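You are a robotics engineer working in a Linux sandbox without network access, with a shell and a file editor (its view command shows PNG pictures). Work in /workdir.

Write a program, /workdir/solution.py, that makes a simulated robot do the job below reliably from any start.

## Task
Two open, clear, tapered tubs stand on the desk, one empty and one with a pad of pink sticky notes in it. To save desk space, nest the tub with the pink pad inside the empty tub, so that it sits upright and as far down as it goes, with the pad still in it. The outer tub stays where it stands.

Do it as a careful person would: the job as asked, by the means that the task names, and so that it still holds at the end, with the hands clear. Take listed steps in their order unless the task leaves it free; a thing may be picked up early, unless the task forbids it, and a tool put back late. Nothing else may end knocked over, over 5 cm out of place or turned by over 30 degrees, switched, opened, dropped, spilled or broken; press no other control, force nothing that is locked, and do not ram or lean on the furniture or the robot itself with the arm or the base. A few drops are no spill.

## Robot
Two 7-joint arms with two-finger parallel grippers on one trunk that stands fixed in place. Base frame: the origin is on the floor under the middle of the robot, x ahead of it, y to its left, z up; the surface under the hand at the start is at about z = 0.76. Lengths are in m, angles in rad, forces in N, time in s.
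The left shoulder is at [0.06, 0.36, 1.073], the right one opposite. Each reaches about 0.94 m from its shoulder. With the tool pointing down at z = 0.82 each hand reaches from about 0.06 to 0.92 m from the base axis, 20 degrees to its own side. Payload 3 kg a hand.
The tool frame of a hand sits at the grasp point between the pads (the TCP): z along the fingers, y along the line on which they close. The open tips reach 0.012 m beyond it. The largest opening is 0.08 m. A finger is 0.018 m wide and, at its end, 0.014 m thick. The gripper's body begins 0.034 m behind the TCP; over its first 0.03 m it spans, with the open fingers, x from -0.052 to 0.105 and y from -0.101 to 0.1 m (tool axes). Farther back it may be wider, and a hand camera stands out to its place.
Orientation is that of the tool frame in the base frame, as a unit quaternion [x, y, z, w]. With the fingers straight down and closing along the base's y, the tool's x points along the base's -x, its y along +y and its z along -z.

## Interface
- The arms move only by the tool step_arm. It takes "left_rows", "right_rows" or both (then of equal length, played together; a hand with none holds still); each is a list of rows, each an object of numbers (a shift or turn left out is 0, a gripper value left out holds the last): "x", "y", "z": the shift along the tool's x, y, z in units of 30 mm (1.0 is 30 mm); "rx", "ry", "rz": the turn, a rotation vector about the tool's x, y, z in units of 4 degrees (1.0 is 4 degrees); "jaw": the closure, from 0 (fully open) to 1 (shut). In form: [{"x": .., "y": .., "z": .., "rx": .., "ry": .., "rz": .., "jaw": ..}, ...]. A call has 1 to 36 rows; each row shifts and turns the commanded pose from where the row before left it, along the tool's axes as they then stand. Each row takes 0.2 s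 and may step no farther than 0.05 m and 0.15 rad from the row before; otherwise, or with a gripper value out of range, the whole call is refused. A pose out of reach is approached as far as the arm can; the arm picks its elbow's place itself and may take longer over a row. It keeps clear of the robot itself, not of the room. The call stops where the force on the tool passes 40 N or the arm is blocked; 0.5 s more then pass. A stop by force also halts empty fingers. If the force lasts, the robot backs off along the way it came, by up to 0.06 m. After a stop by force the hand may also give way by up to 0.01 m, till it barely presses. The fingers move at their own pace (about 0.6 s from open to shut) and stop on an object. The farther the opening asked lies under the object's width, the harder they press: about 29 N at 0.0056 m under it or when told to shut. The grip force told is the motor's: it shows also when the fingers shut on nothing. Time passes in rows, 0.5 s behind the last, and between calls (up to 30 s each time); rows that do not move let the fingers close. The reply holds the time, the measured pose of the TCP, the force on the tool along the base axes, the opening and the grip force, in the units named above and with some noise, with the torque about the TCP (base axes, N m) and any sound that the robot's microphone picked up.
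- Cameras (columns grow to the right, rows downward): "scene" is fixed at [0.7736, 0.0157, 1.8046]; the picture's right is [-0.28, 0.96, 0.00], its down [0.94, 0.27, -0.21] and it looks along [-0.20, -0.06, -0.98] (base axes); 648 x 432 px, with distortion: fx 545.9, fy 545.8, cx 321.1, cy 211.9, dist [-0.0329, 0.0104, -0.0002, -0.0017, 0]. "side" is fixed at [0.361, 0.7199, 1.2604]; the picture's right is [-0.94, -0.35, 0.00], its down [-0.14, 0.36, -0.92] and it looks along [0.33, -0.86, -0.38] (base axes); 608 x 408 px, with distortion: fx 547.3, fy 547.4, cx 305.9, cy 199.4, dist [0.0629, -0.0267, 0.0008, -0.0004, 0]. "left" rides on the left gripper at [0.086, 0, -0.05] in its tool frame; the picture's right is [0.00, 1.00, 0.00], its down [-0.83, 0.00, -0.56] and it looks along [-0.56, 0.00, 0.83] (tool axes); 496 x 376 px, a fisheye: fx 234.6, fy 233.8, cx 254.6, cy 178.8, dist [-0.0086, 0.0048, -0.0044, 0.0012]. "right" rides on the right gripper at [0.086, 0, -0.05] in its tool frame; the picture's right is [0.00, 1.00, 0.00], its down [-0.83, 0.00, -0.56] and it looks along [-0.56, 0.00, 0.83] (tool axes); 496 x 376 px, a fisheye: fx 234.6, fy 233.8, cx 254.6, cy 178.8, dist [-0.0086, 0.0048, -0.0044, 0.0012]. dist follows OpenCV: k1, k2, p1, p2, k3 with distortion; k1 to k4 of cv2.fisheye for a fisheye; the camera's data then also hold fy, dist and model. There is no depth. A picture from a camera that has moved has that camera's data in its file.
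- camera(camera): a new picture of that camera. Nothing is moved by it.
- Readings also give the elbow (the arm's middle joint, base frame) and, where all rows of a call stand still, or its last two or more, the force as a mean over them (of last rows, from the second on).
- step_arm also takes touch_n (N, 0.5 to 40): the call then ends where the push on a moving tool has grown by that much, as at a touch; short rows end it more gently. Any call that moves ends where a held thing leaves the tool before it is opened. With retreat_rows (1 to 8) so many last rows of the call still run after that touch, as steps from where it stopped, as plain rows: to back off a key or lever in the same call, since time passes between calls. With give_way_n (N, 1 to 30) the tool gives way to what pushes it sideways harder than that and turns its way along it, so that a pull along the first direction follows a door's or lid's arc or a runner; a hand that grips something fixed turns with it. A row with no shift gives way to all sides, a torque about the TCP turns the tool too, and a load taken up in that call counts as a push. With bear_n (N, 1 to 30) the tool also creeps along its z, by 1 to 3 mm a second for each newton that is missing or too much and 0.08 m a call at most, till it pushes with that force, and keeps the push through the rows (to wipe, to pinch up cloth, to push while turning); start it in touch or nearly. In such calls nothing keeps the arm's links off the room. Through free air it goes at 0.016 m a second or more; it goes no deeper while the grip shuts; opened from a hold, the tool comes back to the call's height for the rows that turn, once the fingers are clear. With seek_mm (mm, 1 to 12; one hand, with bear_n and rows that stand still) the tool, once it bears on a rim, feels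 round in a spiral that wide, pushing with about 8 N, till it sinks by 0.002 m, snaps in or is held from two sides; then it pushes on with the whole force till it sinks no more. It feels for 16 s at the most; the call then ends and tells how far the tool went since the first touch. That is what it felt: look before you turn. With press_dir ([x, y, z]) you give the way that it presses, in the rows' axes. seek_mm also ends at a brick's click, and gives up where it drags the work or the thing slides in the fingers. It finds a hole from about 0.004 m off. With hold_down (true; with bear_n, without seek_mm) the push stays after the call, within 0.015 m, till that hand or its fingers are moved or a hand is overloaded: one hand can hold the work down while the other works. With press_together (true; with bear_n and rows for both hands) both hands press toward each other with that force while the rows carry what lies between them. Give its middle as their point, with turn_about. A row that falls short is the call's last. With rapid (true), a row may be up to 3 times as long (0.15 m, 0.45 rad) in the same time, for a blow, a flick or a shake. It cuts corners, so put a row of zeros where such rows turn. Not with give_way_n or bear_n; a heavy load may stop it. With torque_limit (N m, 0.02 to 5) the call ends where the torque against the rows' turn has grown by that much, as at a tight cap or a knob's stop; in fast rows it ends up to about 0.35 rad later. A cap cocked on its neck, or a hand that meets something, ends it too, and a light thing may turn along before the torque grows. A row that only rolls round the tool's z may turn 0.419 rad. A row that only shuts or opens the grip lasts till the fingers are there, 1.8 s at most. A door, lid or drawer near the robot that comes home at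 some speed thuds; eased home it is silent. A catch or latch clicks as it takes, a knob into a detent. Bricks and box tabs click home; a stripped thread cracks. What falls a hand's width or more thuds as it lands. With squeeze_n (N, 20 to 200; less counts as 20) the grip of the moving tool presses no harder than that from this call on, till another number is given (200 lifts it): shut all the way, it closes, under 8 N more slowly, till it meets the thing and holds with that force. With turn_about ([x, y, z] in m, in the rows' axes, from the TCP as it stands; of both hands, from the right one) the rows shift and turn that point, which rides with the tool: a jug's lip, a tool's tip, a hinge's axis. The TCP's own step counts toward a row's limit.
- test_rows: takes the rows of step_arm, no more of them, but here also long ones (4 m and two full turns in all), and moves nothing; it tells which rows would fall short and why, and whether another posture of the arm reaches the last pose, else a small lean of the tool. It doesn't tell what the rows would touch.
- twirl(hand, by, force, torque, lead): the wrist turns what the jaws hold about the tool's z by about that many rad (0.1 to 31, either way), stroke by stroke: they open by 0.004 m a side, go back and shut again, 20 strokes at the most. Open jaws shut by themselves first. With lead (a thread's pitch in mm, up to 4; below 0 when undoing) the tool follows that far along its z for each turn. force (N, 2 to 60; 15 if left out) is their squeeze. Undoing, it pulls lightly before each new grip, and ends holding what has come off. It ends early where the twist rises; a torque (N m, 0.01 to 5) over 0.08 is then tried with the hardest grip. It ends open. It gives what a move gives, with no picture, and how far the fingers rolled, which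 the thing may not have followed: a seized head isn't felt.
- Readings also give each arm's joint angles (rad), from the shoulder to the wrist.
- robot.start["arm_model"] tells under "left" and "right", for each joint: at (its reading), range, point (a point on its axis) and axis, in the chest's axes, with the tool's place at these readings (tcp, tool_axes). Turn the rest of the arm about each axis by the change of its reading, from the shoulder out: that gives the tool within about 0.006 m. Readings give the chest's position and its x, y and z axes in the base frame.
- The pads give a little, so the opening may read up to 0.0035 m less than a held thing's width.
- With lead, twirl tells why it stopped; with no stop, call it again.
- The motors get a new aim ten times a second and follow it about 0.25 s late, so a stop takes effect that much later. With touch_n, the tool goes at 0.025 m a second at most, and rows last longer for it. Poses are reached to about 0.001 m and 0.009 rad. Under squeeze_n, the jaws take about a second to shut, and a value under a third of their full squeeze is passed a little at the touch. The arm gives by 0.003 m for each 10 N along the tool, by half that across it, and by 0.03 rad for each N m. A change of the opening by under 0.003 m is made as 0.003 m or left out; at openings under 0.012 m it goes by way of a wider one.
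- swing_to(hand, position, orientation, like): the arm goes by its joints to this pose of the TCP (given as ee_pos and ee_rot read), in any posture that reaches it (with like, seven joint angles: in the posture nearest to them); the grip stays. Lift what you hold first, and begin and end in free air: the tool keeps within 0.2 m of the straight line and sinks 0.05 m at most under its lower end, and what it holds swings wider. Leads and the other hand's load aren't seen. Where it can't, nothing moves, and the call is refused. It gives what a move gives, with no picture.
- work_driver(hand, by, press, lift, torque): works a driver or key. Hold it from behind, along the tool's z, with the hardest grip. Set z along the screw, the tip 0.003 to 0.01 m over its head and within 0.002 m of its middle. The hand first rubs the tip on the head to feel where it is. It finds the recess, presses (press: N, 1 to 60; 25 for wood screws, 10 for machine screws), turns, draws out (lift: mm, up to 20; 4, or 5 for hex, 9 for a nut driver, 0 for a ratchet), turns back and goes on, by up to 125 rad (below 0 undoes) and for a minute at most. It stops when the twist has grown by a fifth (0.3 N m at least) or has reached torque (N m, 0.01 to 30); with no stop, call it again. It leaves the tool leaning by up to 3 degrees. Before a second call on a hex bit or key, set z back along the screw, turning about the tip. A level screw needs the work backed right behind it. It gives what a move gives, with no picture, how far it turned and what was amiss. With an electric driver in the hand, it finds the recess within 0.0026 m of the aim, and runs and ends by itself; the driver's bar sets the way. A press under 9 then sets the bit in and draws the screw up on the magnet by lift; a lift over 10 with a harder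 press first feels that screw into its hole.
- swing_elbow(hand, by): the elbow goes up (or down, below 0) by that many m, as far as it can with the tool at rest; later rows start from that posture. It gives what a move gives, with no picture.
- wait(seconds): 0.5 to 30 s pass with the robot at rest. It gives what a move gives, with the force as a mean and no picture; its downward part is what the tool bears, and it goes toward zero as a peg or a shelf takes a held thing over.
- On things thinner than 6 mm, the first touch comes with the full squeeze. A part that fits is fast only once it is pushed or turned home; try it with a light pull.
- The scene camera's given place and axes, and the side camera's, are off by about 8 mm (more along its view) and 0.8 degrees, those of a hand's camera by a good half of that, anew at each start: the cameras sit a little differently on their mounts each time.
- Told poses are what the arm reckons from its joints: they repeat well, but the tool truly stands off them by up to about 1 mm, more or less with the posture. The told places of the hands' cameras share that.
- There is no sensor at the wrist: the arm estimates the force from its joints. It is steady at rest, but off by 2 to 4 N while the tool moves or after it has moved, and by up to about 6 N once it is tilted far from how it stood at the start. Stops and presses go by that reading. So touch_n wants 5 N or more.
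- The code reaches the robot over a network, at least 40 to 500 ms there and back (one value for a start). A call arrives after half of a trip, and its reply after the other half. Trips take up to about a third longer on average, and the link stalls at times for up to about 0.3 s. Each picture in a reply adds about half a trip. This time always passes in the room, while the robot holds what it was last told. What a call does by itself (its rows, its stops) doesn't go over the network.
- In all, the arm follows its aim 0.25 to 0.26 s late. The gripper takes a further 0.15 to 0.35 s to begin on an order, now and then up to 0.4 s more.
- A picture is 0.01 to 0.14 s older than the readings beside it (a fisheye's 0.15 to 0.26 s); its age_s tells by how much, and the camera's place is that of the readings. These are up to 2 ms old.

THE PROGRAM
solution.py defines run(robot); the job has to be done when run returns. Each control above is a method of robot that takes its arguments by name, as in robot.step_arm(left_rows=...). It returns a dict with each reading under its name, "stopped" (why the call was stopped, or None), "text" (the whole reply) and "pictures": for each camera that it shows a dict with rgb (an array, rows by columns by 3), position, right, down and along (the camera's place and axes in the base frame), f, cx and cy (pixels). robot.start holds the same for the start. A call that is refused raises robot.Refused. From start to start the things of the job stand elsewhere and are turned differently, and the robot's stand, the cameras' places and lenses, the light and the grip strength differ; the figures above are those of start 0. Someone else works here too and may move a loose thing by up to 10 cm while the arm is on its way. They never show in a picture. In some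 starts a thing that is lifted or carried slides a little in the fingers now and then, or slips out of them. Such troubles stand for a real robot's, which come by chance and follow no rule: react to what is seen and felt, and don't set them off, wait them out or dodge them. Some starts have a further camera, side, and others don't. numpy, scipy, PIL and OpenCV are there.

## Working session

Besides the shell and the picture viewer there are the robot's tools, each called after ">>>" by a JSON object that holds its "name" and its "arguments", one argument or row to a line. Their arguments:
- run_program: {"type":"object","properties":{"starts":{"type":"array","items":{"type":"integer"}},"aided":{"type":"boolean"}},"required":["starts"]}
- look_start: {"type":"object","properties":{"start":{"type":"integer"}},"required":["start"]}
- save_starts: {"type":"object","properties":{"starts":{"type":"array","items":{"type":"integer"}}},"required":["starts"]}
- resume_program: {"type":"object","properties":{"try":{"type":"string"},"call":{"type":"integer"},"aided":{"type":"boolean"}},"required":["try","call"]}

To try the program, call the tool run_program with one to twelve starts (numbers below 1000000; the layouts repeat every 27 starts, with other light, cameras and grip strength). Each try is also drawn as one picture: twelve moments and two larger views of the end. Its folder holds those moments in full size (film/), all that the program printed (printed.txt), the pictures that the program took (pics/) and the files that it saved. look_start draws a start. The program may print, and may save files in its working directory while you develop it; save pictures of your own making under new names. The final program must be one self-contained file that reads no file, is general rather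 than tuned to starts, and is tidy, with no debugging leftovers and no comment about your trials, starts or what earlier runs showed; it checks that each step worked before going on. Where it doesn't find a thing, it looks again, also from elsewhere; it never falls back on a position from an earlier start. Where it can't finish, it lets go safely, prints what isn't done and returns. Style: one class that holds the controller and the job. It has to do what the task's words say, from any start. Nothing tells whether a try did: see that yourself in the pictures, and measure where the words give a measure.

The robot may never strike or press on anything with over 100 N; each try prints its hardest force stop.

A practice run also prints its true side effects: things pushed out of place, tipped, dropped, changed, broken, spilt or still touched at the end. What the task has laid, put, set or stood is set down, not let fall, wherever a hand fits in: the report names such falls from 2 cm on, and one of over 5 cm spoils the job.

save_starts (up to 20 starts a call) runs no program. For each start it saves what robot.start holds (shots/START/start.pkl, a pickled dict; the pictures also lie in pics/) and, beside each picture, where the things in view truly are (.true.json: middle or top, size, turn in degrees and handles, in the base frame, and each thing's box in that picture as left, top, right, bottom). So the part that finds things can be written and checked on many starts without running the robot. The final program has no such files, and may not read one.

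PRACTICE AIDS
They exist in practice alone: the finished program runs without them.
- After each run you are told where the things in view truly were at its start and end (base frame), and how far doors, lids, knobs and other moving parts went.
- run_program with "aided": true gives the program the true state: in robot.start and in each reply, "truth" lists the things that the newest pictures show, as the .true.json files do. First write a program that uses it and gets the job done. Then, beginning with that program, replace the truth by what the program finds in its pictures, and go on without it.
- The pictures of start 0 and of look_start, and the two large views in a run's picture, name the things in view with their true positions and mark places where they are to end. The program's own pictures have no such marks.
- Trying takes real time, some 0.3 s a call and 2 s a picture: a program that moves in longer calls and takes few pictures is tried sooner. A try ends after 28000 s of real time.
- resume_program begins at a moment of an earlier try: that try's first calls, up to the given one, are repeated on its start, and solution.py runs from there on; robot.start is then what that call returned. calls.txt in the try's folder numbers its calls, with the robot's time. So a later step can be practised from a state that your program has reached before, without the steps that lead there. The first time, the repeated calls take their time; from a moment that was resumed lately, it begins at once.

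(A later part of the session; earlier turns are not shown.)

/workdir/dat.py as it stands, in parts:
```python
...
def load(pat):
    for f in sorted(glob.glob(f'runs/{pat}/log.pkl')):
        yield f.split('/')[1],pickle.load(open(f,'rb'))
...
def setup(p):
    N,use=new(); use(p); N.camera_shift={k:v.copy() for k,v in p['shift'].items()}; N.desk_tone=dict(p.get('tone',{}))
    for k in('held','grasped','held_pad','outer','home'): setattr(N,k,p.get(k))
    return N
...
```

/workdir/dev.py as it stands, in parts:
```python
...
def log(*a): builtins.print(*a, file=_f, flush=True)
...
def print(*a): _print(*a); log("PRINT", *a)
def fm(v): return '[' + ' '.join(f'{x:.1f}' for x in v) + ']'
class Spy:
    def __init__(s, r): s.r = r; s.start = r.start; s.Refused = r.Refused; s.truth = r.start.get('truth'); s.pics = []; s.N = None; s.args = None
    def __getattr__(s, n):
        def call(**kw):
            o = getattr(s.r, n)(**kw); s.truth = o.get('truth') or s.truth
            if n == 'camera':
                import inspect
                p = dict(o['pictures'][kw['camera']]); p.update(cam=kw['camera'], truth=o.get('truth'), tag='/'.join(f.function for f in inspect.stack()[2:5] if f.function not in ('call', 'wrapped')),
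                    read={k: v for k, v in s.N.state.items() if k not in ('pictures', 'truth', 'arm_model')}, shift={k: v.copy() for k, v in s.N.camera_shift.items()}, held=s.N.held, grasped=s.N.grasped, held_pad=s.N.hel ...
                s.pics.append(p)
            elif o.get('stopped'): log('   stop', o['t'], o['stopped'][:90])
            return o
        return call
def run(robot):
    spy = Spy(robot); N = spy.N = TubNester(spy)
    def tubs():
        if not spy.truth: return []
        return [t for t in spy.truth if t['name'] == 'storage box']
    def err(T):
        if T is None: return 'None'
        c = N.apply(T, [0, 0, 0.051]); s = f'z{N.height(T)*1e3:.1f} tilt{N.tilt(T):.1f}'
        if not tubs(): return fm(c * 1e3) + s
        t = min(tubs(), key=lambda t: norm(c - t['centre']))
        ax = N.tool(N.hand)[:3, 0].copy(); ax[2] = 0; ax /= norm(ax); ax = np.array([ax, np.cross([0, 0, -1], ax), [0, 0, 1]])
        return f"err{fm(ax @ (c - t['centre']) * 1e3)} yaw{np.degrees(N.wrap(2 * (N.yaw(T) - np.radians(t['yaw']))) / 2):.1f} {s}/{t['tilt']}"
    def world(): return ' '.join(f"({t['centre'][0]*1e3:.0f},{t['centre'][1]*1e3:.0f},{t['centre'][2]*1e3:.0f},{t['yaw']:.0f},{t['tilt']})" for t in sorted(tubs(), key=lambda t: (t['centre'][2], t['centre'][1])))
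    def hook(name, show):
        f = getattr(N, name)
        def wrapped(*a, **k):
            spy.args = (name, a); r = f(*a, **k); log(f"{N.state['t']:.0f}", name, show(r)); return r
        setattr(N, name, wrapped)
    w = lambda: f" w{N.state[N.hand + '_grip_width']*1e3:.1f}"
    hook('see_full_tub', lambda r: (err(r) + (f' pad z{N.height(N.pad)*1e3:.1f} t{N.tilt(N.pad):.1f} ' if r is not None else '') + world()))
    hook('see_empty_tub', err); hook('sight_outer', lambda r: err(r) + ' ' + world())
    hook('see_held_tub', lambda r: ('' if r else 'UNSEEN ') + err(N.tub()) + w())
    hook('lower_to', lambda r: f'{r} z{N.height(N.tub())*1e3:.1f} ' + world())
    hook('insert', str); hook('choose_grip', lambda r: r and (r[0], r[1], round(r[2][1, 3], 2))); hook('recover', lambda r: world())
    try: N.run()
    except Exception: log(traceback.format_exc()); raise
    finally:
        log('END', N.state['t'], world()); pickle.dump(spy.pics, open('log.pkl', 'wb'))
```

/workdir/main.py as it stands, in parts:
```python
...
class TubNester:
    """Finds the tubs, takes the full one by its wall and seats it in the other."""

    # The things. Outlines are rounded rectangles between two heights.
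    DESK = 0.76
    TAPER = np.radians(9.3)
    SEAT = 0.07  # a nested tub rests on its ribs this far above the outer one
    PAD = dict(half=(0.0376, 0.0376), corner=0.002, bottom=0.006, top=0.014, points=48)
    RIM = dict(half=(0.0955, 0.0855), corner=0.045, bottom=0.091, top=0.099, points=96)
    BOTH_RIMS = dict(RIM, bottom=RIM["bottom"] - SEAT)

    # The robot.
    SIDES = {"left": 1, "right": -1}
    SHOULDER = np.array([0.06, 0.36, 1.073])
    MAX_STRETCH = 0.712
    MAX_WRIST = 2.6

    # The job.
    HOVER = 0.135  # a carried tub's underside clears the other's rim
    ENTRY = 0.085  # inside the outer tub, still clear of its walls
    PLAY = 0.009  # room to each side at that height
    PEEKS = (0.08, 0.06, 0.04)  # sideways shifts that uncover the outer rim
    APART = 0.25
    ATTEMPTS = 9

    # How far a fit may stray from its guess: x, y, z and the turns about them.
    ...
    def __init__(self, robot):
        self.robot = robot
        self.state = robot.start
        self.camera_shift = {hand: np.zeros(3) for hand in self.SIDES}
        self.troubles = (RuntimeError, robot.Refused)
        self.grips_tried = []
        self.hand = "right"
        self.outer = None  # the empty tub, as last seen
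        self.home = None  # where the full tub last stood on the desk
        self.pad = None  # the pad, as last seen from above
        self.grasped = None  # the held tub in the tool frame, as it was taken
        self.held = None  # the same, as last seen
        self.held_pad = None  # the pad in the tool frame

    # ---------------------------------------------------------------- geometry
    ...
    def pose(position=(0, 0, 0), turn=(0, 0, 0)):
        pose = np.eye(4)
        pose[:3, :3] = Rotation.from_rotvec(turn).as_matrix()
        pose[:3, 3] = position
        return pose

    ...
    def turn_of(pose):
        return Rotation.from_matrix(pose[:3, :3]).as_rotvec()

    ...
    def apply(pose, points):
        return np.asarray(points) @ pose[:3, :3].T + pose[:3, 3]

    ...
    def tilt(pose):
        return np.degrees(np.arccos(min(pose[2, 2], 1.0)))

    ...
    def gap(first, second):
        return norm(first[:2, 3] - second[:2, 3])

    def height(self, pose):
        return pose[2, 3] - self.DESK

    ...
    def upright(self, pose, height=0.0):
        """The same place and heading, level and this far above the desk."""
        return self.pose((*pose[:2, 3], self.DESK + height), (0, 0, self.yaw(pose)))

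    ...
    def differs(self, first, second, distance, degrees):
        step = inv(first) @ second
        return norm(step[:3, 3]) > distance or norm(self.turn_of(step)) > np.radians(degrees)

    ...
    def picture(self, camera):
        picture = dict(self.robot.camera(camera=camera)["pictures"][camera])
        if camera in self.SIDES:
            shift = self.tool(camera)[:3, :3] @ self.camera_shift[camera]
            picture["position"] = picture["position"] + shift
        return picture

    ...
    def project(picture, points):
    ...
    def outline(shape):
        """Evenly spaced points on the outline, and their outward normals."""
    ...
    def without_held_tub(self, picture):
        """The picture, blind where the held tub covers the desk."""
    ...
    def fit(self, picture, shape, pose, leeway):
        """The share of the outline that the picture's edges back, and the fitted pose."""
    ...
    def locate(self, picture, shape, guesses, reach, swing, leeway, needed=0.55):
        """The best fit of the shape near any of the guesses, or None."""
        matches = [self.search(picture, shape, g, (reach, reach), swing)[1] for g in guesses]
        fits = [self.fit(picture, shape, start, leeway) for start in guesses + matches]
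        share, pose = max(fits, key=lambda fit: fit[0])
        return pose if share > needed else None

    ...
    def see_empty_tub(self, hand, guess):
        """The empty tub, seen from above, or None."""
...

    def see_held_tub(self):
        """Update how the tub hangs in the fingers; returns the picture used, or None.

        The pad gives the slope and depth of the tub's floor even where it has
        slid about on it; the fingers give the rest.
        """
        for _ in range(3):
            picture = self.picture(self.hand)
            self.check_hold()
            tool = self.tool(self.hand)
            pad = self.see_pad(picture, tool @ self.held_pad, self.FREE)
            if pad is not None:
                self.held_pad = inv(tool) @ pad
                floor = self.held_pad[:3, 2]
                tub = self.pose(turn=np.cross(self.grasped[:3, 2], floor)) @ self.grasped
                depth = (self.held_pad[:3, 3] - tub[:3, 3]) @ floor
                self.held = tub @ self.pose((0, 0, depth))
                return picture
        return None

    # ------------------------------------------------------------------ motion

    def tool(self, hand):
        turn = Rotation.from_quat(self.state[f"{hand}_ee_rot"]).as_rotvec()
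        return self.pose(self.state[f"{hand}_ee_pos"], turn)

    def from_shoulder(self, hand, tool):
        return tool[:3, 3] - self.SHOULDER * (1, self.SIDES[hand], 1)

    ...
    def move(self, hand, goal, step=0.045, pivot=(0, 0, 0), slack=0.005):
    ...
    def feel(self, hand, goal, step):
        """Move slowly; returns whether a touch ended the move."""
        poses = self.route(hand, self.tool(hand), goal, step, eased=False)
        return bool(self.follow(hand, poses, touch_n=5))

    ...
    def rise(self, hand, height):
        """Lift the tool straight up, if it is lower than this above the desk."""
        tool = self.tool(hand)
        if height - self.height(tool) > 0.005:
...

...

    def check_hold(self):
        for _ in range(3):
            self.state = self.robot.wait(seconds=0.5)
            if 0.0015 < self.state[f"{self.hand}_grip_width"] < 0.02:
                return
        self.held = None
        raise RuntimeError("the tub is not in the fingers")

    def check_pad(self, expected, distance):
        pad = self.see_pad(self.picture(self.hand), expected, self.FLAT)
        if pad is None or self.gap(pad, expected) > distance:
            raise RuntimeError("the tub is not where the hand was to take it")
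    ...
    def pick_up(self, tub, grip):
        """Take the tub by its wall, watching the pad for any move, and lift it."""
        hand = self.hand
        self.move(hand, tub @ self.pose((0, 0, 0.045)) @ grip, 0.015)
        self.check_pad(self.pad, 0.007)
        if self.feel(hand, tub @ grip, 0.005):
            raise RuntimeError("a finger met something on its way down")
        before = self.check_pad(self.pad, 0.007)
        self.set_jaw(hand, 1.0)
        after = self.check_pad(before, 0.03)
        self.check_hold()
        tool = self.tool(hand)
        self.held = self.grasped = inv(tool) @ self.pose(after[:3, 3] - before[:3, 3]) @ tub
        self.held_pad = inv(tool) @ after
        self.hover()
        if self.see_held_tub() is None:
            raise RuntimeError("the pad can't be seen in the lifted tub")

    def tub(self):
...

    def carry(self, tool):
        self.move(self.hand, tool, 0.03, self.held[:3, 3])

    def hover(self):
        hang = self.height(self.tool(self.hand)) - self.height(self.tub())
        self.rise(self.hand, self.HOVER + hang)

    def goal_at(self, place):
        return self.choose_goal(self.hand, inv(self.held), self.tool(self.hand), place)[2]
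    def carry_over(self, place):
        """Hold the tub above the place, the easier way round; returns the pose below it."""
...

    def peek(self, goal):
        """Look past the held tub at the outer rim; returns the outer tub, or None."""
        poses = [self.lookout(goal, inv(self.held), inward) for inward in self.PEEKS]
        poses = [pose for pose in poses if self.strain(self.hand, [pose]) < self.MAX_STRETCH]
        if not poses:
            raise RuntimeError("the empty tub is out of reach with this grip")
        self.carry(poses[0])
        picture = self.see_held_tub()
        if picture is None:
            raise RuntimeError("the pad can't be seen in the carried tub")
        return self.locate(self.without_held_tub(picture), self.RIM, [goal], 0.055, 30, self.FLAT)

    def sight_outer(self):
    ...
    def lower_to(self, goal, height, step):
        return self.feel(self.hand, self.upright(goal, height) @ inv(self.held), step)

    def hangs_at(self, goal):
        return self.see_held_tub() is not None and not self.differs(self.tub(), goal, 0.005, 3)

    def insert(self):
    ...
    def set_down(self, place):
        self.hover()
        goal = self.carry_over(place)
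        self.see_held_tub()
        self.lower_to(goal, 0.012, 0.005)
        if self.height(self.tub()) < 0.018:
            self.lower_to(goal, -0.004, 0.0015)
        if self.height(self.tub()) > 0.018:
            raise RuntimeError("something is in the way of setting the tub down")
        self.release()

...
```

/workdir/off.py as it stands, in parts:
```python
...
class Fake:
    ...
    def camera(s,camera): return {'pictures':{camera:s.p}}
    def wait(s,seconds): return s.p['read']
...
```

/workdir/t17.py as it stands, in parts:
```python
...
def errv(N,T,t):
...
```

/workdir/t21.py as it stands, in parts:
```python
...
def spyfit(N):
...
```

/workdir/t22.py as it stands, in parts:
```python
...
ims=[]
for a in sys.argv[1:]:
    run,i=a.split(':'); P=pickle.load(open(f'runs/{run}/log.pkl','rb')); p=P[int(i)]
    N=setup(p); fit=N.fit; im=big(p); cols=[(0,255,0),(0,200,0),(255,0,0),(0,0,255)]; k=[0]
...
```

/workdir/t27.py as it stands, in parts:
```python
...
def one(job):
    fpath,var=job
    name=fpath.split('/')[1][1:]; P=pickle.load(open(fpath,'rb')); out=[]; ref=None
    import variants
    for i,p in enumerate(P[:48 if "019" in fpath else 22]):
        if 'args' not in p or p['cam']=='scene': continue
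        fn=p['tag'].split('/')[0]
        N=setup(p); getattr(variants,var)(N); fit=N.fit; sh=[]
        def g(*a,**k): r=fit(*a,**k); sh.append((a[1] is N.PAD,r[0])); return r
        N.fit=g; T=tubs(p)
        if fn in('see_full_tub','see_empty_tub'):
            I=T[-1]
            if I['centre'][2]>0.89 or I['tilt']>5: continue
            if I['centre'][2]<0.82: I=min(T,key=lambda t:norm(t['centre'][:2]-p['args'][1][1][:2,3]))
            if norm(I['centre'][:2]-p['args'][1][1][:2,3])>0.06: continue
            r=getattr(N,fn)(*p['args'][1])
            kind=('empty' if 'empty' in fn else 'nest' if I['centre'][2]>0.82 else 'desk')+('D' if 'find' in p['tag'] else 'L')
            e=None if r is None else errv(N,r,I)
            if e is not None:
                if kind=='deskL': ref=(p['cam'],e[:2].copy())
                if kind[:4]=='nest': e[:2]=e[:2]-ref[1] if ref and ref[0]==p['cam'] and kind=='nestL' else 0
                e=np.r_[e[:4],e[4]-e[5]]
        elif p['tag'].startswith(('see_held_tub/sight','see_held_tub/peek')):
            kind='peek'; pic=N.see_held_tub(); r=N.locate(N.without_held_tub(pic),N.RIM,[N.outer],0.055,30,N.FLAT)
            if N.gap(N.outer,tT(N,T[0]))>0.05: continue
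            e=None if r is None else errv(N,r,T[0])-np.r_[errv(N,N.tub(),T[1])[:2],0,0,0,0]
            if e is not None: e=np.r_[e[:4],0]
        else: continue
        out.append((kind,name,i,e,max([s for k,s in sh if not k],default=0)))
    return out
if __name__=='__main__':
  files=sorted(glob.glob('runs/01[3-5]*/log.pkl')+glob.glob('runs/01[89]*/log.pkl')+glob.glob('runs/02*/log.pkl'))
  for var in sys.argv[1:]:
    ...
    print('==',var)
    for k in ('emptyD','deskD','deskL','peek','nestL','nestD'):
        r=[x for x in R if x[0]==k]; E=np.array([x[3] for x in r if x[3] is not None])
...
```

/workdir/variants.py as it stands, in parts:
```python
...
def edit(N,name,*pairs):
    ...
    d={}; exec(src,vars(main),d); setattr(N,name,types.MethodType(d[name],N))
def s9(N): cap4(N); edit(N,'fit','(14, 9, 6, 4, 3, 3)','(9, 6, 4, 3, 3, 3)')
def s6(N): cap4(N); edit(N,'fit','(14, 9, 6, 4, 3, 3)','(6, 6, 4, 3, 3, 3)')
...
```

```bash
cd /workdir && python - <<'EOF'
import pickle
P=pickle.load(open(f'runs/022_start70/log.pkl','rb'))
print([(i,p['tag'][:8],round(p['read']['t'])) for i,p in enumerate(P) if p['tag'].startswith(('see_e','see_f'))][:12],[(i,round(p['read']['t'])) for i,p in enumerate(P) if 210<p['read']['t']<218])
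EOF
python t22.py 022_start70:3 022_start70:7 022_start70:49 | cut -c1-130 | awk '{print $1,$(NF-1),$NF}'
```

```text
[(1, 'see_full', 5), (3, 'see_empt', 13), (4, 'see_empt', 16), (6, 'see_empt', 25), (7, 'see_empt', 28), (8, 'see_full', 38), (16, 'see_full', 75), (18, 'see_empt', 82), (19, 'see_empt', 86), (21, 'see_empt', 95), (22, 'see_full', 100), (27, 'see_full', 120)] [(47, 210), (48, 212), (49, 215)]
0.5833333333333334 -0.01662721802463929 0.20261697527022354
0.4895833333333333 -0.025833058119442587 0.03445736107475042
0.5104166666666666 -0.02008589323644472 0.04148266781885898
0.4375 0.01000627148746569 0.06855269062773661
0.3541666666666667 0.008146991850406904 0.09739617284708245
0.3125 -0.005685882578310375 0.01291473291768578
0.65625 -0.011000338223360662 0.45596813979188716
0.46875 -0.0169121257937922 0.138644970200462
0.6666666666666666 0.1240574161567164 13.303099681903076
0.6666666666666666 0.12401504941990504 13.290109068517538
```

View /workdir/v.png

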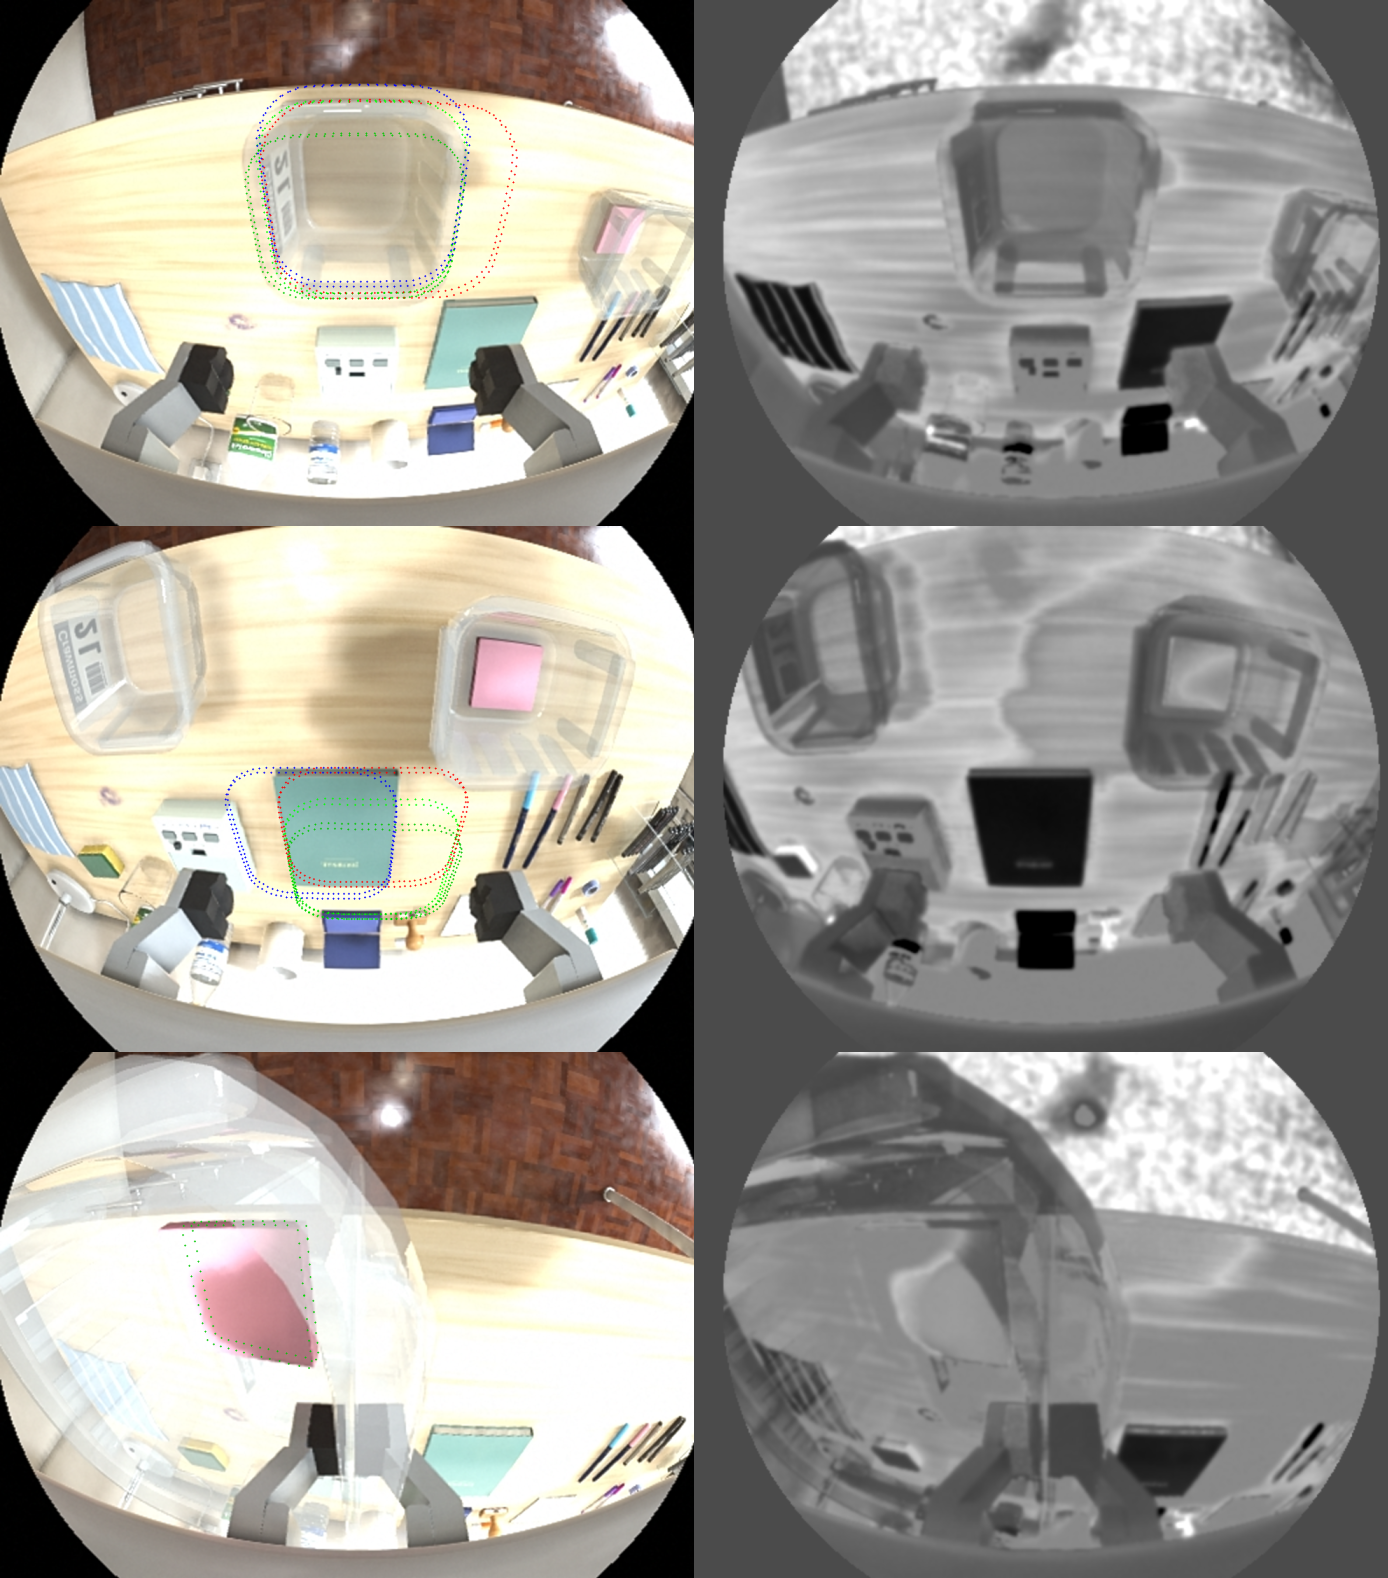

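```bash
cd /workdir && cat > t29.py <<'EOF'
from t21 import *
R=[]
for name,P in list(load('01[34589]*'))+list(load('02*')):
    for i,p in enumerate(P):
        if not p['tag'].startswith('see_held') or p['grasped'] is None: continue
        N=setup(p); spyfit(N)
        try: ok=N.see_held_tub()
        except RuntimeError: continue
        I=max(tubs(p),key=lambda t:t['centre'][2]); w=p['read'][N.hand+'_grip_width']*1e3
        d=inv(N.grasped)@N.held; tv=np.degrees(N.grasped[:3,:3]@N.turn_of(d)); s=np.sign(N.grasped[1,3])
        pivot=inv(N.grasped)[:3,3]; slide=(N.apply(N.held,pivot))[2]*1e3
        R.append((name,i,max(N.shares),w,tv[0]*s,tv[1],slide,N.tilt(N.tub())-I['tilt'],(N.apply(N.tub(),[0,0,0.051])[2]-I['centre'][2])*1e3,p['tag'].split('/')[1]))
pickle.dump(R,open('held.pkl','wb'))
EOF
python t29.py; python - <<'EOF'
import pickle,numpy as np
R=pickle.load(open('/workdir/held.pkl','rb')); A=np.array([r[2:9] for r in R],float)
good=(abs(A[:,5])<1.6)&(abs(A[:,6])<2.5)
print(len(A),good.sum())
for lo,hi in ((0,3),(3,3.3),(3.3,3.8),(3.8,4.5),(4.5,5.2),(5.2,6),(6,7),(7,9)):
    m=good&(A[:,1]>=lo)&(A[:,1]<hi)
    if m.any(): print(lo,hi,m.sum(),'w %.1f droop %.1f±%.1f pitch %.1f±%.1f max %.1f slide %.1f±%.1f'%(A[m,1].mean(),A[m,2].mean(),A[m,2].std(),A[m,3].mean(),A[m,3].std(),abs(A[m,3]).max(),A[m,4].mean(),A[m,4].std()))
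for lo,hi in ((0,.56),(.56,.7),(.7,.8),(.8,.9),(.9,1.1)):
    m=(A[:,0]>=lo)&(A[:,0]<hi); print('share',lo,m.sum(),'bad',(m&((abs(A[:,5])>2.5)|(abs(A[:,6])>3.5))).sum())
print([(r[0][1:].replace('_start',':'),r[1],r[2],round(r[3],1),round(float(r[7]))) for r,a in zip(R,A) if (abs(a[5])>2.5 or abs(a[6])>3.5) and a[0]>.55])
EOF
```

```text
447 368
0 3 85 w 2.9 droop -0.1±0.8 pitch 0.1±0.6 max 1.4 slide -0.2±2.2
3 3.3 180 w 3.1 droop 0.4±0.6 pitch -0.2±0.9 max 3.1 slide 0.6±1.1
3.3 3.8 57 w 3.4 droop 1.2±0.7 pitch 0.1±1.4 max 8.0 slide 0.9±1.1
3.8 4.5 16 w 4.2 droop 3.7±0.8 pitch 1.0±0.9 max 2.4 slide 4.5±2.2
4.5 5.2 4 w 5.1 droop 6.8±0.3 pitch 0.7±0.1 max 0.9 slide 4.4±0.5
5.2 6 23 w 5.4 droop 8.6±0.8 pitch 0.0±0.7 max 1.4 slide 6.5±1.5
6 7 1 w 6.8 droop 12.4±0.0 pitch 0.2±0.0 max 0.2 slide 7.4±0.0
7 9 2 w 7.5 droop 14.1±1.8 pitch 1.4±0.4 max 1.8 slide 6.2±0.2
share 0 6 bad 6
share 0.56 17 bad 7
share 0.7 35 bad 15
share 0.8 64 bad 5
share 0.9 325 bad 2
[('14:10', 11, 0.75, 3.1, -1), ('14:10', 17, 0.75, 3.1, -4), ('14:10', 21, 0.83, 3.1, 3), ('14:10', 35, 0.75, 3.2, -4), ('14:10', 49, 0.62, 3.9, -14), ('14:10', 50, 0.6, 3.9, -15), ('14:13', 18, 0.69, 3.4, -5), ('15:30', 81, 0.92, 3.2, 3), ('15:30', 99, 0.88, 3.2, 3), ('20:57', 12, 0.96, 3.1, 1), ('21:59', 43, 0.81, 5.5, -3), ('21:59', 49, 0.75, 3.4, 3), ('21:59', 50, 0.69, 3.4, -4), ('21:59', 51, 0.73, 3.4, -3), ('21:59', 52, 0.77, 3.4, -4), ('22:70', 49, 0.67, 2.9, 12), ('22:70', 56, 0.65, 2.9, 17), ('22:70', 57, 0.65, 2.9, 16), ('22:70', 72, 0.77, 2.9, 4), ('22:70', 74, 0.77, 2.9, 2), ('22:70', 75, 0.79, 2.9, 0), ('22:70', 76, 0.81, 2.9, -1), ('22:70', 77, 0.77, 2.9, -1), ('22:70', 78, 0.75, 2.9, -1), ('22:70', 79, 0.75, 2.9, 0), ('22:70', 80, 0.79, 2.9, 0), ('22:70', 81, 0.77, 2.9, 2), ('22:70', 82, 0.81, 2.9, -1), ('22:70',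 83, 0.79, 2.9, 0)]
```

```bash
cd /workdir && cat > t30.py <<'EOF'
from t21 import *
R=[]
for name,P in list(load('01[34589]*'))+list(load('02*')):
    for i,p in enumerate(P):
        if not p['tag'].startswith('see_held') or p['grasped'] is None: continue
        N=setup(p); I=max(tubs(p),key=lambda t:t['centre'][2]); w=p['read'][N.hand+'_grip_width']
        droop=max(w-0.003,0)/0.017; s=np.sign(N.grasped[1,3])
        N.held=N.pose(turn=(s*droop,0,0))@N.grasped@N.pose((0,0,-min(0.05*droop,0.0065)))
        R.append((name,i,w*1e3,N.tilt(N.tub())-I['tilt'],(N.apply(N.tub(),[0,0,0.051])[2]-I['centre'][2])*1e3))
A=np.array([r[2:] for r in R])
for lo,hi in ((0,3),(3,3.3),(3.3,3.8),(3.8,4.5),(4.5,6),(6,9)):
    m=(A[:,0]>=lo)&(A[:,0]<hi); print(lo,hi,m.sum(),'tilt %.1f±%.1f dz %.1f±%.1f'%(A[m,1].mean(),A[m,1].std(),A[m,2].mean(),A[m,2].std()))
print([(r[0][1:].replace('_start',':'),r[1],round(r[2],1),round(float(r[3])),round(float(r[4]))) for r in R if abs(r[3])>2.5 or abs(r[4])>3.5])
EOF
python t30.py
```

```text
0 3 102 tilt 0.1±0.5 dz -0.5±1.5
3 3.3 213 tilt 0.0±0.7 dz -0.2±0.6
3.3 3.8 71 tilt 0.1±0.7 dz -0.8±0.6
3.8 4.5 22 tilt -0.0±1.2 dz -0.7±1.2
4.5 6 29 tilt 0.1±0.6 dz -0.6±0.8
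6 9 10 tilt 0.7±0.5 dz -2.2±2.0
[('14:10', 46, 3.9, 3, -1), ('14:10', 51, 3.9, 3, -2), ('14:13', 18, 3.4, 3, -1), ('14:13', 19, 3.4, 3, -2), ('14:13', 20, 3.2, 3, 0), ('14:13', 21, 3.2, 3, 0), ('14:13', 23, 3.2, 3, 0), ('14:13', 25, 3.2, 3, 0), ('14:13', 26, 3.2, 3, 0), ('15:27', 20, 2.8, 1, -5), ('15:27', 21, 2.8, 1, -6), ('15:27', 22, 2.8, 0, -5), ('15:27', 23, 2.8, 0, -6), ('19:52', 35, 8.3, 1, -4), ('19:52', 36, 8.2, 1, -4), ('19:52', 37, 8.0, 1, -4), ('19:52', 39, 7.8, 1, -4), ('21:60', 40, 2.9, 1, -5), ('21:60', 41, 2.9, 0, -5), ('21:60', 42, 2.9, 1, -4), ('21:60', 43, 2.9, 1, -5)]
```

```bash
cd /workdir; cat > t31.py <<'EOF'
from t21 import *
I_,O_=[],[]
for name,P in list(load('01[34589]*'))+list(load('02*')):
    k=0
    for i,p in enumerate(P):
        fn=p['tag'].split('/')[0]
        if fn not in('see_full_tub','see_empty_tub') or 'args' not in p or k>5: continue
        N=setup(p); T=tubs(p)
        if T[-1]['centre'][2]>0.82: continue
        I=min(T,key=lambda t:norm(t['centre'][:2]-p['args'][1][1][:2,3]))
        if norm(I['centre'][:2]-p['args'][1][1][:2,3])>0.04: continue
        pic=N.picture(p['cam']); sh,pose=N.fit(pic,N.RIM,tT(N,I),N.LEVEL)
        if sh<0.6 or abs(errv(N,pose,I)[3])>1.2: continue
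        k+=1
        g,n=N.outline(N.RIM); eye=N.apply(inv(pose),pic['position']); ss=((eye-g)*n).sum(1)>0
        pts=np.c_[g[:,:2],np.where(ss,0.091,0.099)]; px=N.project(pic,N.apply(pose,pts)); d=N.project(pic,N.apply(pose,pts+n*1e-3))-px; d/=norm(d,axis=1)[:,None]
        im=cv2.GaussianBlur(pic['rgb'].astype(np.float32),(0,0),0.8)
        S=lambda q: cv2.remap(im,q[None].astype(np.float32),None,cv2.INTER_LINEAR)[0]
        I_.append(S(px-3*d)); O_.append(S(px+3*d))
pickle.dump((np.array(I_),np.array(O_)),open('edge.pkl','wb'))
EOF
python t31.py; python - <<'EOF'
import pickle,numpy as np
I,O=pickle.load(open('/workdir/edge.pkl','rb')); print(I.shape); I=I.reshape(-1,3); O=O.reshape(-1,3)
L=lambda a:np.log(a+12)
for lo,hi in ((0,80),(80,130),(130,170),(170,200),(200,215),(215,230),(230,242),(242,250),(250,256)):
    m=(O[:,1]>=lo)&(O[:,1]<hi); d=L(O[m])-L(I[m]); gl=(np.maximum(O[m,0]-220,0)-np.maximum(I[m,0]-220,0))/140
    q=lambda v:'%5.2f %5.2f'%tuple(np.percentile(v,[15,50]))
    print(lo,m.sum(),np.median(O[m],0).round(),np.median(I[m],0).round(),'RB',q(d[:,0]-d[:,2]),'+gl',q(d[:,0]-d[:,2]+gl),'GB',q(d[:,1]-d[:,2]),'R',q(d[:,0]),'G',q(d[:,1]),'p98 %.2f'%np.percentile(d[:,0]-d[:,2]+gl,98))
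EOF
```

```text
(206, 96, 3)
0 365 [69. 50. 40.] [146. 137. 124.] RB  0.08  0.24 +gl  0.08  0.24 GB  0.04  0.12 R -0.99 -0.68 G -1.23 -0.88 p98 0.76
80 2735 [130. 114.  92.] [148. 140. 129.] RB  0.03  0.20 +gl  0.03  0.20 GB  0.03  0.12 R -0.33 -0.14 G -0.41 -0.19 p98 0.38
130 6117 [173. 153. 124.] [164. 154. 139.] RB  0.09  0.15 +gl  0.09  0.15 GB  0.05  0.10 R -0.07  0.05 G -0.11 -0.01 p98 0.28
170 5895 [208. 185. 150.] [189. 176. 157.] RB  0.08  0.13 +gl  0.09  0.14 GB  0.05  0.08 R  0.03  0.10 G -0.03  0.05 p98 0.28
200 2463 [232. 207. 169.] [208. 193. 170.] RB  0.07  0.11 +gl  0.12  0.20 GB  0.05  0.07 R  0.05  0.10 G  0.01  0.07 p98 0.31
215 1450 [244. 221. 183.] [217. 202. 179.] RB  0.05  0.09 +gl  0.18  0.23 GB  0.04  0.06 R  0.06  0.11 G  0.03  0.09 p98 0.33
230 438 [254. 235. 196.] [227. 212. 186.] RB  0.01  0.06 +gl  0.13  0.23 GB  0.02  0.06 R  0.05  0.10 G  0.05  0.10 p98 0.33
242 163 [255. 246. 208.] [233. 219. 192.] RB -0.03  0.02 +gl  0.08  0.18 GB  0.01  0.04 R  0.04  0.09 G  0.06  0.11 p98 0.29
250 150 [255. 254. 222.] [244. 232. 203.] RB -0.08 -0.03 +gl -0.04  0.05 GB -0.04  0.01 R  0.00  0.04 G  0.03  0.09 p98 0.22
```

```bash
cd /workdir && python - <<'EOF'
s=open('main.py').read()
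def rep(a,b,n=1):
    global s
    assert s.count(a)==n,(a,s.count(a)); s=s.replace(a,b)
i=s.index('    def see_held_tub(self):'); j=s.index('    # ------------------------------------------------------------------ motion')
s=s[:i]+s[j:]
rep('''        self.held = None  # the same, as last seen
        self.held_pad = None  # the pad in the tool frame
''','''        self.held = None  # the same, as it hangs now
''')
rep('''    def check_hold(self):
        for _ in range(3):
            self.state = self.robot.wait(seconds=0.5)
            if 0.0015 < self.state[f"{self.hand}_grip_width"] < 0.02:
                return
''','''    def check_hold(self):
        """Update how the tub hangs: as it sags, its slanting wall wedges the fingers open."""
        for _ in range(3):
            self.state = self.robot.wait(seconds=0.5)
            width = self.state[f"{self.hand}_grip_width"]
            if self.WALL / 2 < width < 0.012:
                sag = max(width - self.WALL, 0) / self.FINGER_PAD
                turned = self.pose(turn=(sag * np.sign(self.grasped[1, 3]), 0, 0)) @ self.grasped
                self.held = turned @ self.pose((0, 0, -min(0.05 * sag, 0.0055)))
                return
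''')
rep('''        self.check_hold()
        tool = self.tool(hand)
        self.held = self.grasped = inv(tool) @ self.pose(after[:3, 3] - before[:3, 3]) @ tub
        self.held_pad = inv(tool) @ after
        self.hover()
        if self.see_held_tub() is None:
            raise RuntimeError("the pad can't be seen in the lifted tub")
''','''        self.grasped = inv(self.tool(hand)) @ self.pose(after[:3, 3] - before[:3, 3]) @ tub
        self.check_hold()
        self.hover()
''')
rep('''        self.move(self.hand, tool, 0.03, self.held[:3, 3])
''','''        self.move(self.hand, tool, 0.03, self.held[:3, 3])
        self.check_hold()
''')
rep('''        self.rise(self.hand, self.HOVER + hang)
''','''        self.rise(self.hand, self.HOVER + hang)
        self.check_hold()
''')
rep('''        picture = self.see_held_tub()
        if picture is None:
            raise RuntimeError("the pad can't be seen in the carried tub")
        return self.locate(self.without_held_tub(picture), self.RIM, [goal], 0.055, 30, self.FLAT)
''','''        picture = self.without_held_tub(self.picture(self.hand))
        return self.locate(picture, self.RIM, [goal], 0.055, 30, self.FLAT)
''')
rep('''        return self.feel(self.hand, self.upright(goal, height) @ inv(self.held), step)

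    def hangs_at(self, goal):
        return self.see_held_tub() is not None and not self.differs(self.tub(), goal, 0.005, 3)
''','''        touched = self.feel(self.hand, self.upright(goal, height) @ inv(self.held), step)
        self.check_hold()
        return touched

    def hangs_at(self, goal):
        return not self.differs(self.tub(), goal, 0.005, 3)
''')
rep('''        goal = self.carry_over(place)
        self.see_held_tub()
''','''        goal = self.carry_over(place)
''')
rep('''            self.hover()
            self.see_held_tub()
''','''            self.hover()
''')
rep('''    TAPER = np.radians(9.3)
''','''    TAPER = np.radians(9.3)
    WALL = 0.003
''')
rep('''    MAX_WRIST = 2.6
''','''    MAX_WRIST = 2.6
    FINGER_PAD = 0.017  # the length over which a finger bears on the wall
''')
open('main.py','w').write(s)
d=open('dev.py').read()
d=d.replace(" held_pad=s.N.held_pad,","").replace("hook('see_held_tub', lambda r: ('' if r else 'UNSEEN ') + err(N.tub()) + w())","hook('hover', lambda r: err(N.tub()) + w())").replace("f'{r} z{N.height(N.tub())*1e3:.1f} ' + world())","f'{r} {err(N.tub())} ' + world() + w())")
d=d.replace("if n == 'camera':","if n == 'wait' and s.truth: s.truth = s.r.camera(camera='scene').get('truth') if TRACE else s.truth\n            if n == 'camera':").replace("class Spy:","TRACE = False\nclass Spy:")
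open('dev.py','w').write(d)
t=open('t27.py').read()
t=t.replace("p['tag'].startswith(('see_held_tub/sight','see_held_tub/peek'))","p['tag'].startswith(('see_held_tub/sight','see_held_tub/peek','peek'))").replace("pic=N.see_held_tub();","N.check_hold(); pic=N.picture(p['cam']);")
t=t.replace("48 if \"019\" in fpath else 22","48 if \"019\" in fpath or 'start70' in fpath else 22").replace("if norm(I['centre'][:2]-p['args'][1][1][:2,3])>0.06: continue","""dd=norm(I['centre'][:2]-p['args'][1][1][:2,3])
            if dd>0.12 and 'empty' in fn: r=N.see_empty_tub(*p['args'][1]); out.append(('false',name,i,None,-max(s for k,s in sh)))
            if dd>0.06: continue""").replace("glob.glob('runs/01[89]*/log.pkl')","glob.glob('runs/01[789]*/log.pkl')")
t=t.replace("if N.gap(N.outer,tT(N,T[0]))>0.05: continue","if N.gap(N.outer,tT(N,T[0]))>0.05 or ('start27' in fpath and '015' in fpath): continue")
t=t.replace("    for k in ('emptyD'","    print('false',[(round(float(-x[4]),2),x[1].replace('_start',':'),x[2]) for x in sorted([x for x in R if x[0]=='false'],key=lambda x:x[4])[:4]])\n    for k in ('emptyD'").replace(",'nestD')",")")
t=t.replace("if kind=='deskL': ref=(p['cam'],e[:2].copy())","""if kind=='deskL': ref=(p['cam'],e[:2].copy())
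                if kind[:4]!='nest':
                    z=(N.tool(p['cam'])[:3,:3]@N.camera_shift[p['cam']])[2]*1e3; cal.setdefault(p['cam'],[]).append(z); e[2]=z-cal[p['cam']][0]; e[:2]=0""").replace("ref=None","ref=None; cal={}")
open('t27.py','w').write(t)
EOF
cat >> variants.py <<'EOF'
def gl2(N): edit(N,'contrast','np.maximum(rgb[..., 0] - 220, 0) / 140','np.maximum(rgb[..., :2] - (220, 225), 0).sum(-1, dtype=np.float32) / 200')
def gl3(N): edit(N,'contrast','np.maximum(rgb[..., 0] - 220, 0) / 140','np.maximum(rgb[..., :2] - 220, 0).sum(-1) / 160')
def gate(th):
    def f(N):
        gl2(N); edit(N,'edge_offsets','span):','span, hard):','crests = np.tanh(rise / 0.04) *','crests = np.tanh(rise / 0.04) * (rise < hard) *','* in_view\n','* in_view * (top[:, 0] < hard)\n')
        edit(N,'fit','across, span)',f'across, span, {th} if shape is self.RIM else 9)')
    return f
g12=gate(0.12); g09=gate(0.09)
EOF
time python t27.py base gl2 gl3 g12 g09 | cut -c1-200 | sed 's/  */ /g'
```

```text
== base
false [(0.66, '22:70', 7), (0.6, '21:62', 13), (0.59, '22:70', 19), (0.58, '17:29', 1)]
emptyD 87 sd [ 0.0 0.0 1.0 0.5 0.0] max [ 0.0 0.0 8.7 1.5 0.0] low [(0.48, '18:43', 3), (0.55, '22:70', 29), (0.58, '22:70', 3)] None 5
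deskD 75 sd [ 0.0 0.0 0.8 0.4 0.0] max [ 0.0 0.0 3.0 1.5 0.0] low [(0.74, '21:59', 12), (0.79, '18:49', 1), (0.79, '21:60', 12)] None 0
deskL 75 sd [ 0.0 0.0 2.0 0.3 0.0] max [ 0.0 0.0 9.5 0.8 0.0] low [(0.65, '22:70', 33), (0.68, '22:70', 22), (0.7, '19:47', 17)] None 0
peek 83 sd [ 1.8 1.3 0.2 0.6 0.0] max [ 7.7 4.1 0.8 2.0 0.0] low [(0.46, '22:70', 45), (0.47, '22:68', 16), (0.72, '14:20', 9)] None 2
nestL 48 sd [ 1.0 0.8 1.3 0.5 0.6] max [ 2.5 2.2 3.8 1.3 1.2] low [(0.67, '19:50', 23), (0.68, '14:4', 12), (0.69, '14:4', 13)] None 0
== gl2
false [(0.56, '21:62', 13), (0.55, '17:15', 1), (0.55, '19:52', 27), (0.55, '21:59', 14)]
emptyD 87 sd [ 0.0 0.0 3.5 0.5 0.0] max [ 0.0 0.0 19.8 1.6 0.0] low [(0.47, '18:43', 3), (0.67, '22:70', 29), (0.68, '19:52', 29)] None 1
deskD 75 sd [ 0.0 0.0 0.8 0.4 0.0] max [ 0.0 0.0 3.0 1.5 0.0] low [(0.76, '21:59', 12), (0.79, '18:49', 1), (0.79, '21:60', 12)] None 0
deskL 75 sd [ 0.0 0.0 1.7 0.3 0.0] max [ 0.0 0.0 8.0 0.8 0.0] low [(0.57, '22:70', 33), (0.75, '20:54', 4), (0.75, '22:70', 22)] None 0
peek 83 sd [ 1.8 1.3 0.2 0.6 0.0] max [ 7.7 4.1 0.8 2.0 0.0] low [(0.0, '20:53', 9), (0.47, '22:68', 16), (0.67, '22:70', 45)] None 2
nestL 48 sd [ 1.0 0.8 1.3 0.5 0.6] max [ 2.5 2.3 3.8 1.3 1.2] low [(0.67, '19:50', 23), (0.68, '14:4', 12), (0.69, '14:23', 12)] None 0
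== gl3
false [(0.58, '21:62', 13), (0.55, '17:15', 1), (0.55, '21:59', 14), (0.54, '17:4', 1)]
emptyD 87 sd [ 0.0 0.0 3.6 0.5 0.0] max [ 0.0 0.0 20.1 1.5 0.0] low [(0.47, '18:43', 3), (0.69, '22:70', 29), (0.74, '19:52', 29)] None 1
deskD 75 sd [ 0.0 0.0 0.8 0.4 0.0] max [ 0.0 0.0 3.0 1.5 0.0] low [(0.74, '21:59', 12), (0.79, '18:49', 1), (0.79, '21:60', 12)] None 0
deskL 75 sd [ 0.0 0.0 1.5 0.3 0.6] max [ 0.0 0.0 4.8 0.9 5.1] low [(0.66, '22:70', 33), (0.74, '22:70', 22), (0.75, '20:54', 4)] None 0
peek 83 sd [ 1.8 1.3 0.2 0.6 0.0] max [ 7.7 4.1 0.8 2.0 0.0] low [(0.47, '22:68', 16), (0.72, '14:20', 9), (0.74, '22:66', 17)] None 1
nestL 48 sd [ 1.0 0.8 1.3 0.5 0.6] max [ 2.5 2.2 3.8 1.3 1.2] low [(0.67, '19:50', 23), (0.69, '14:4', 12), (0.69, '14:4', 13)] None 0
== g12
false [(0.59, '22:70', 30), (0.58, '22:70', 19), (0.56, '21:62', 13), (0.56, '22:70', 4)]
emptyD 87 sd [ 0.0 0.0 3.5 0.5 0.0] max [ 0.0 0.0 19.8 1.6 0.0] low [(0.57, '18:43', 3), (0.67, '22:70', 29), (0.68, '19:52', 29)] None 1
deskD 75 sd [ 0.0 0.0 0.7 0.4 0.0] max [ 0.0 0.0 3.0 1.5 0.0] low [(0.76, '21:59', 12), (0.79, '18:49', 1), (0.79, '21:60', 12)] None 0
deskL 75 sd [ 0.0 0.0 1.7 0.3 0.0] max [ 0.0 0.0 8.0 0.8 0.0] low [(0.57, '22:70', 33), (0.75, '20:54', 4), (0.75, '22:70', 22)] None 0
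peek 83 sd [ 1.8 1.3 0.2 0.6 0.0] max [ 7.7 3.8 0.5 1.7 0.0] low [(0.0, '15:32', 9), (0.0, '20:53', 9), (0.0, '20:54', 9)] None 7
nestL 48 sd [ 1.0 0.8 1.3 0.5 0.6] max [ 2.5 2.3 3.8 1.3 1.2] low [(0.67, '19:50', 23), (0.68, '14:4', 12), (0.69, '14:23', 12)] None 0
== g09
false [(0.55, '22:70', 4), (0.54, '17:4', 2), (0.51, '21:59', 14), (0.49, '17:4', 1)]
emptyD 87 sd [ 0.0 0.0 3.0 0.5 0.0] max [ 0.0 0.0 19.6 1.6 0.0] low [(0.5, '18:43', 3), (0.65, '22:70', 18), (0.68, '19:52', 29)] None 2
deskD 75 sd [ 0.0 0.0 0.7 0.4 0.0] max [ 0.0 0.0 3.0 1.5 0.0] low [(0.76, '21:59', 12), (0.79, '18:49', 1), (0.79, '21:60', 12)] None 0
deskL 75 sd [ 0.0 0.0 1.7 0.3 0.0] max [ 0.0 0.0 8.0 0.8 0.0] low [(0.57, '22:70', 33), (0.72, '21:59', 17), (0.75, '20:54', 4)] None 0
peek 83 sd [ 1.9 1.4 0.2 0.9 0.0] max [ 7.7 4.5 0.6 2.9 0.0] low [(0.0, '15:32', 9), (0.0, '20:54', 9), (0.0, '20:56', 10)] None 9
nestL 48 sd [ 1.0 0.8 1.3 0.5 0.6] max [ 2.5 2.3 3.8 1.3 1.2] low [(0.67, '19:50', 23), (0.68, '14:4', 12), (0.69, '14:23', 12)] None 0
real	5m17.926s
user	9m2.152s
sys	0m28.598s
```

```bash
cd /workdir && cat > t32.py <<'EOF'
from t21 import *
import variants,sys
def go(var):
  print(var)
  for run,ids in (('022_start70',(3,6,18,21,29,32,22,33)),('018_start43',(3,)),('019_start47',(17,)),('019_start52',(26,))):
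    P=pickle.load(open(f'runs/{run}/log.pkl','rb'))
    for i in ids:
        p=P[i]; N=setup(p); N.camera_shift={k:np.zeros(3) for k in N.SIDES}; getattr(variants,var)(N); pic=N.picture(p['cam'])
        g=p['args'][1][1]; I=min(tubs(p),key=lambda t:norm(t['centre'][:2]-g[:2,3])); spyfit(N)
        r=getattr(N,p['args'][0])(*p['args'][1]); a=(N.shares[-4:],'None' if r is None else f(errv(N,r,I)[[0,1,3]]),'z%.0f'%(-(N.tool(p['cam'])[:3,:3]@N.camera_shift[p['cam']])[2]*1e3))
        M=setup(p); getattr(variants,var)(M); variants.edit(M,'fit','(14, 9, 6, 4, 3, 3)','(4, 3, 3, 3)')
        best=max((M.fit(pic,M.RIM,M.pose((dx,dy,dz))@tT(M,I),M.LEVEL) for dx in(-.005,0,.005) for dy in(-.005,0,.005) for dz in(-.006,.006)),key=lambda r:r[0])
        print(' ',run[-2:],i,*a,'| best %.2f'%best[0],f(errv(M,best[1],I)[[0,1,3]]),'z%.0f'%(M.height(best[1])*1e3))
for v in sys.argv[1:]: go(v)
EOF
python t32.py gl3 | sed 's/  */ /g'
```

```text
gl3
 70 3 [0.84, 0.57, 0.71, 0.54] [ 1.5 -1.7 0.1] z2 | best 0.84 [ 1.6 -1.6 0.1] z2
 70 6 [0.4, 0.59, 0.76, 0.51] [ -3.2 6.3 0.5] z-19 | best 0.78 [ 2.8 -1.6 0.4] z2
 70 18 [0.75, 0.51, 0.52, 0.45] [ -2.1 5.1 0.4] z-17 | best 0.78 [ -1.5 -9.3 -0.1] z-16
 70 21 [0.92, 0.52, 0.92, 0.51] [ 2.0 -1.8 0.3] z3 | best 0.93 [ 2.3 -1.7 0.3] z3
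 70 29 [0.68, 0.47, 0.51, 0.46] [ -1.6 5.4 0.7] z-17 | best 0.74 [ -1.3 -9.4 -0.2] z-16
 70 32 [0.88, 0.49, 0.53, 0.57] [ 3.8 -2.9 0.3] z1 | best 0.90 [ 2.1 -2.9 0.1] z1
 70 22 [0.74, 0.57, 0.74, 0.55] [ 0.6 -0.5 -0.3] z2 | best 0.74 [ 1.2 -0.3 -0.3] z2
 70 33 [0.59, 0.6, 0.66, 0.35] [ -0.4 -0.6 -0.7] z-0 | best 0.68 [ 0.6 -8.1 -0.8] z-14
 43 3 [0.31, 0.47, 0.44, 0.41] None z-0 | best 0.57 [ -9.2 -2.5 -0.4] z-19
 47 17 [0.89, 0.62, 0.89, 0.61] [ -0.8 2.5 -0.5] z5 | best 0.89 [ -0.2 2.7 -0.5] z5
 52 26 [0.77, 0.45, 0.77, 0.31] [ 1.6 -14.3 -0.8] z-1 | best 0.77 [ 1.5 -14.4 -0.8] z-1
```

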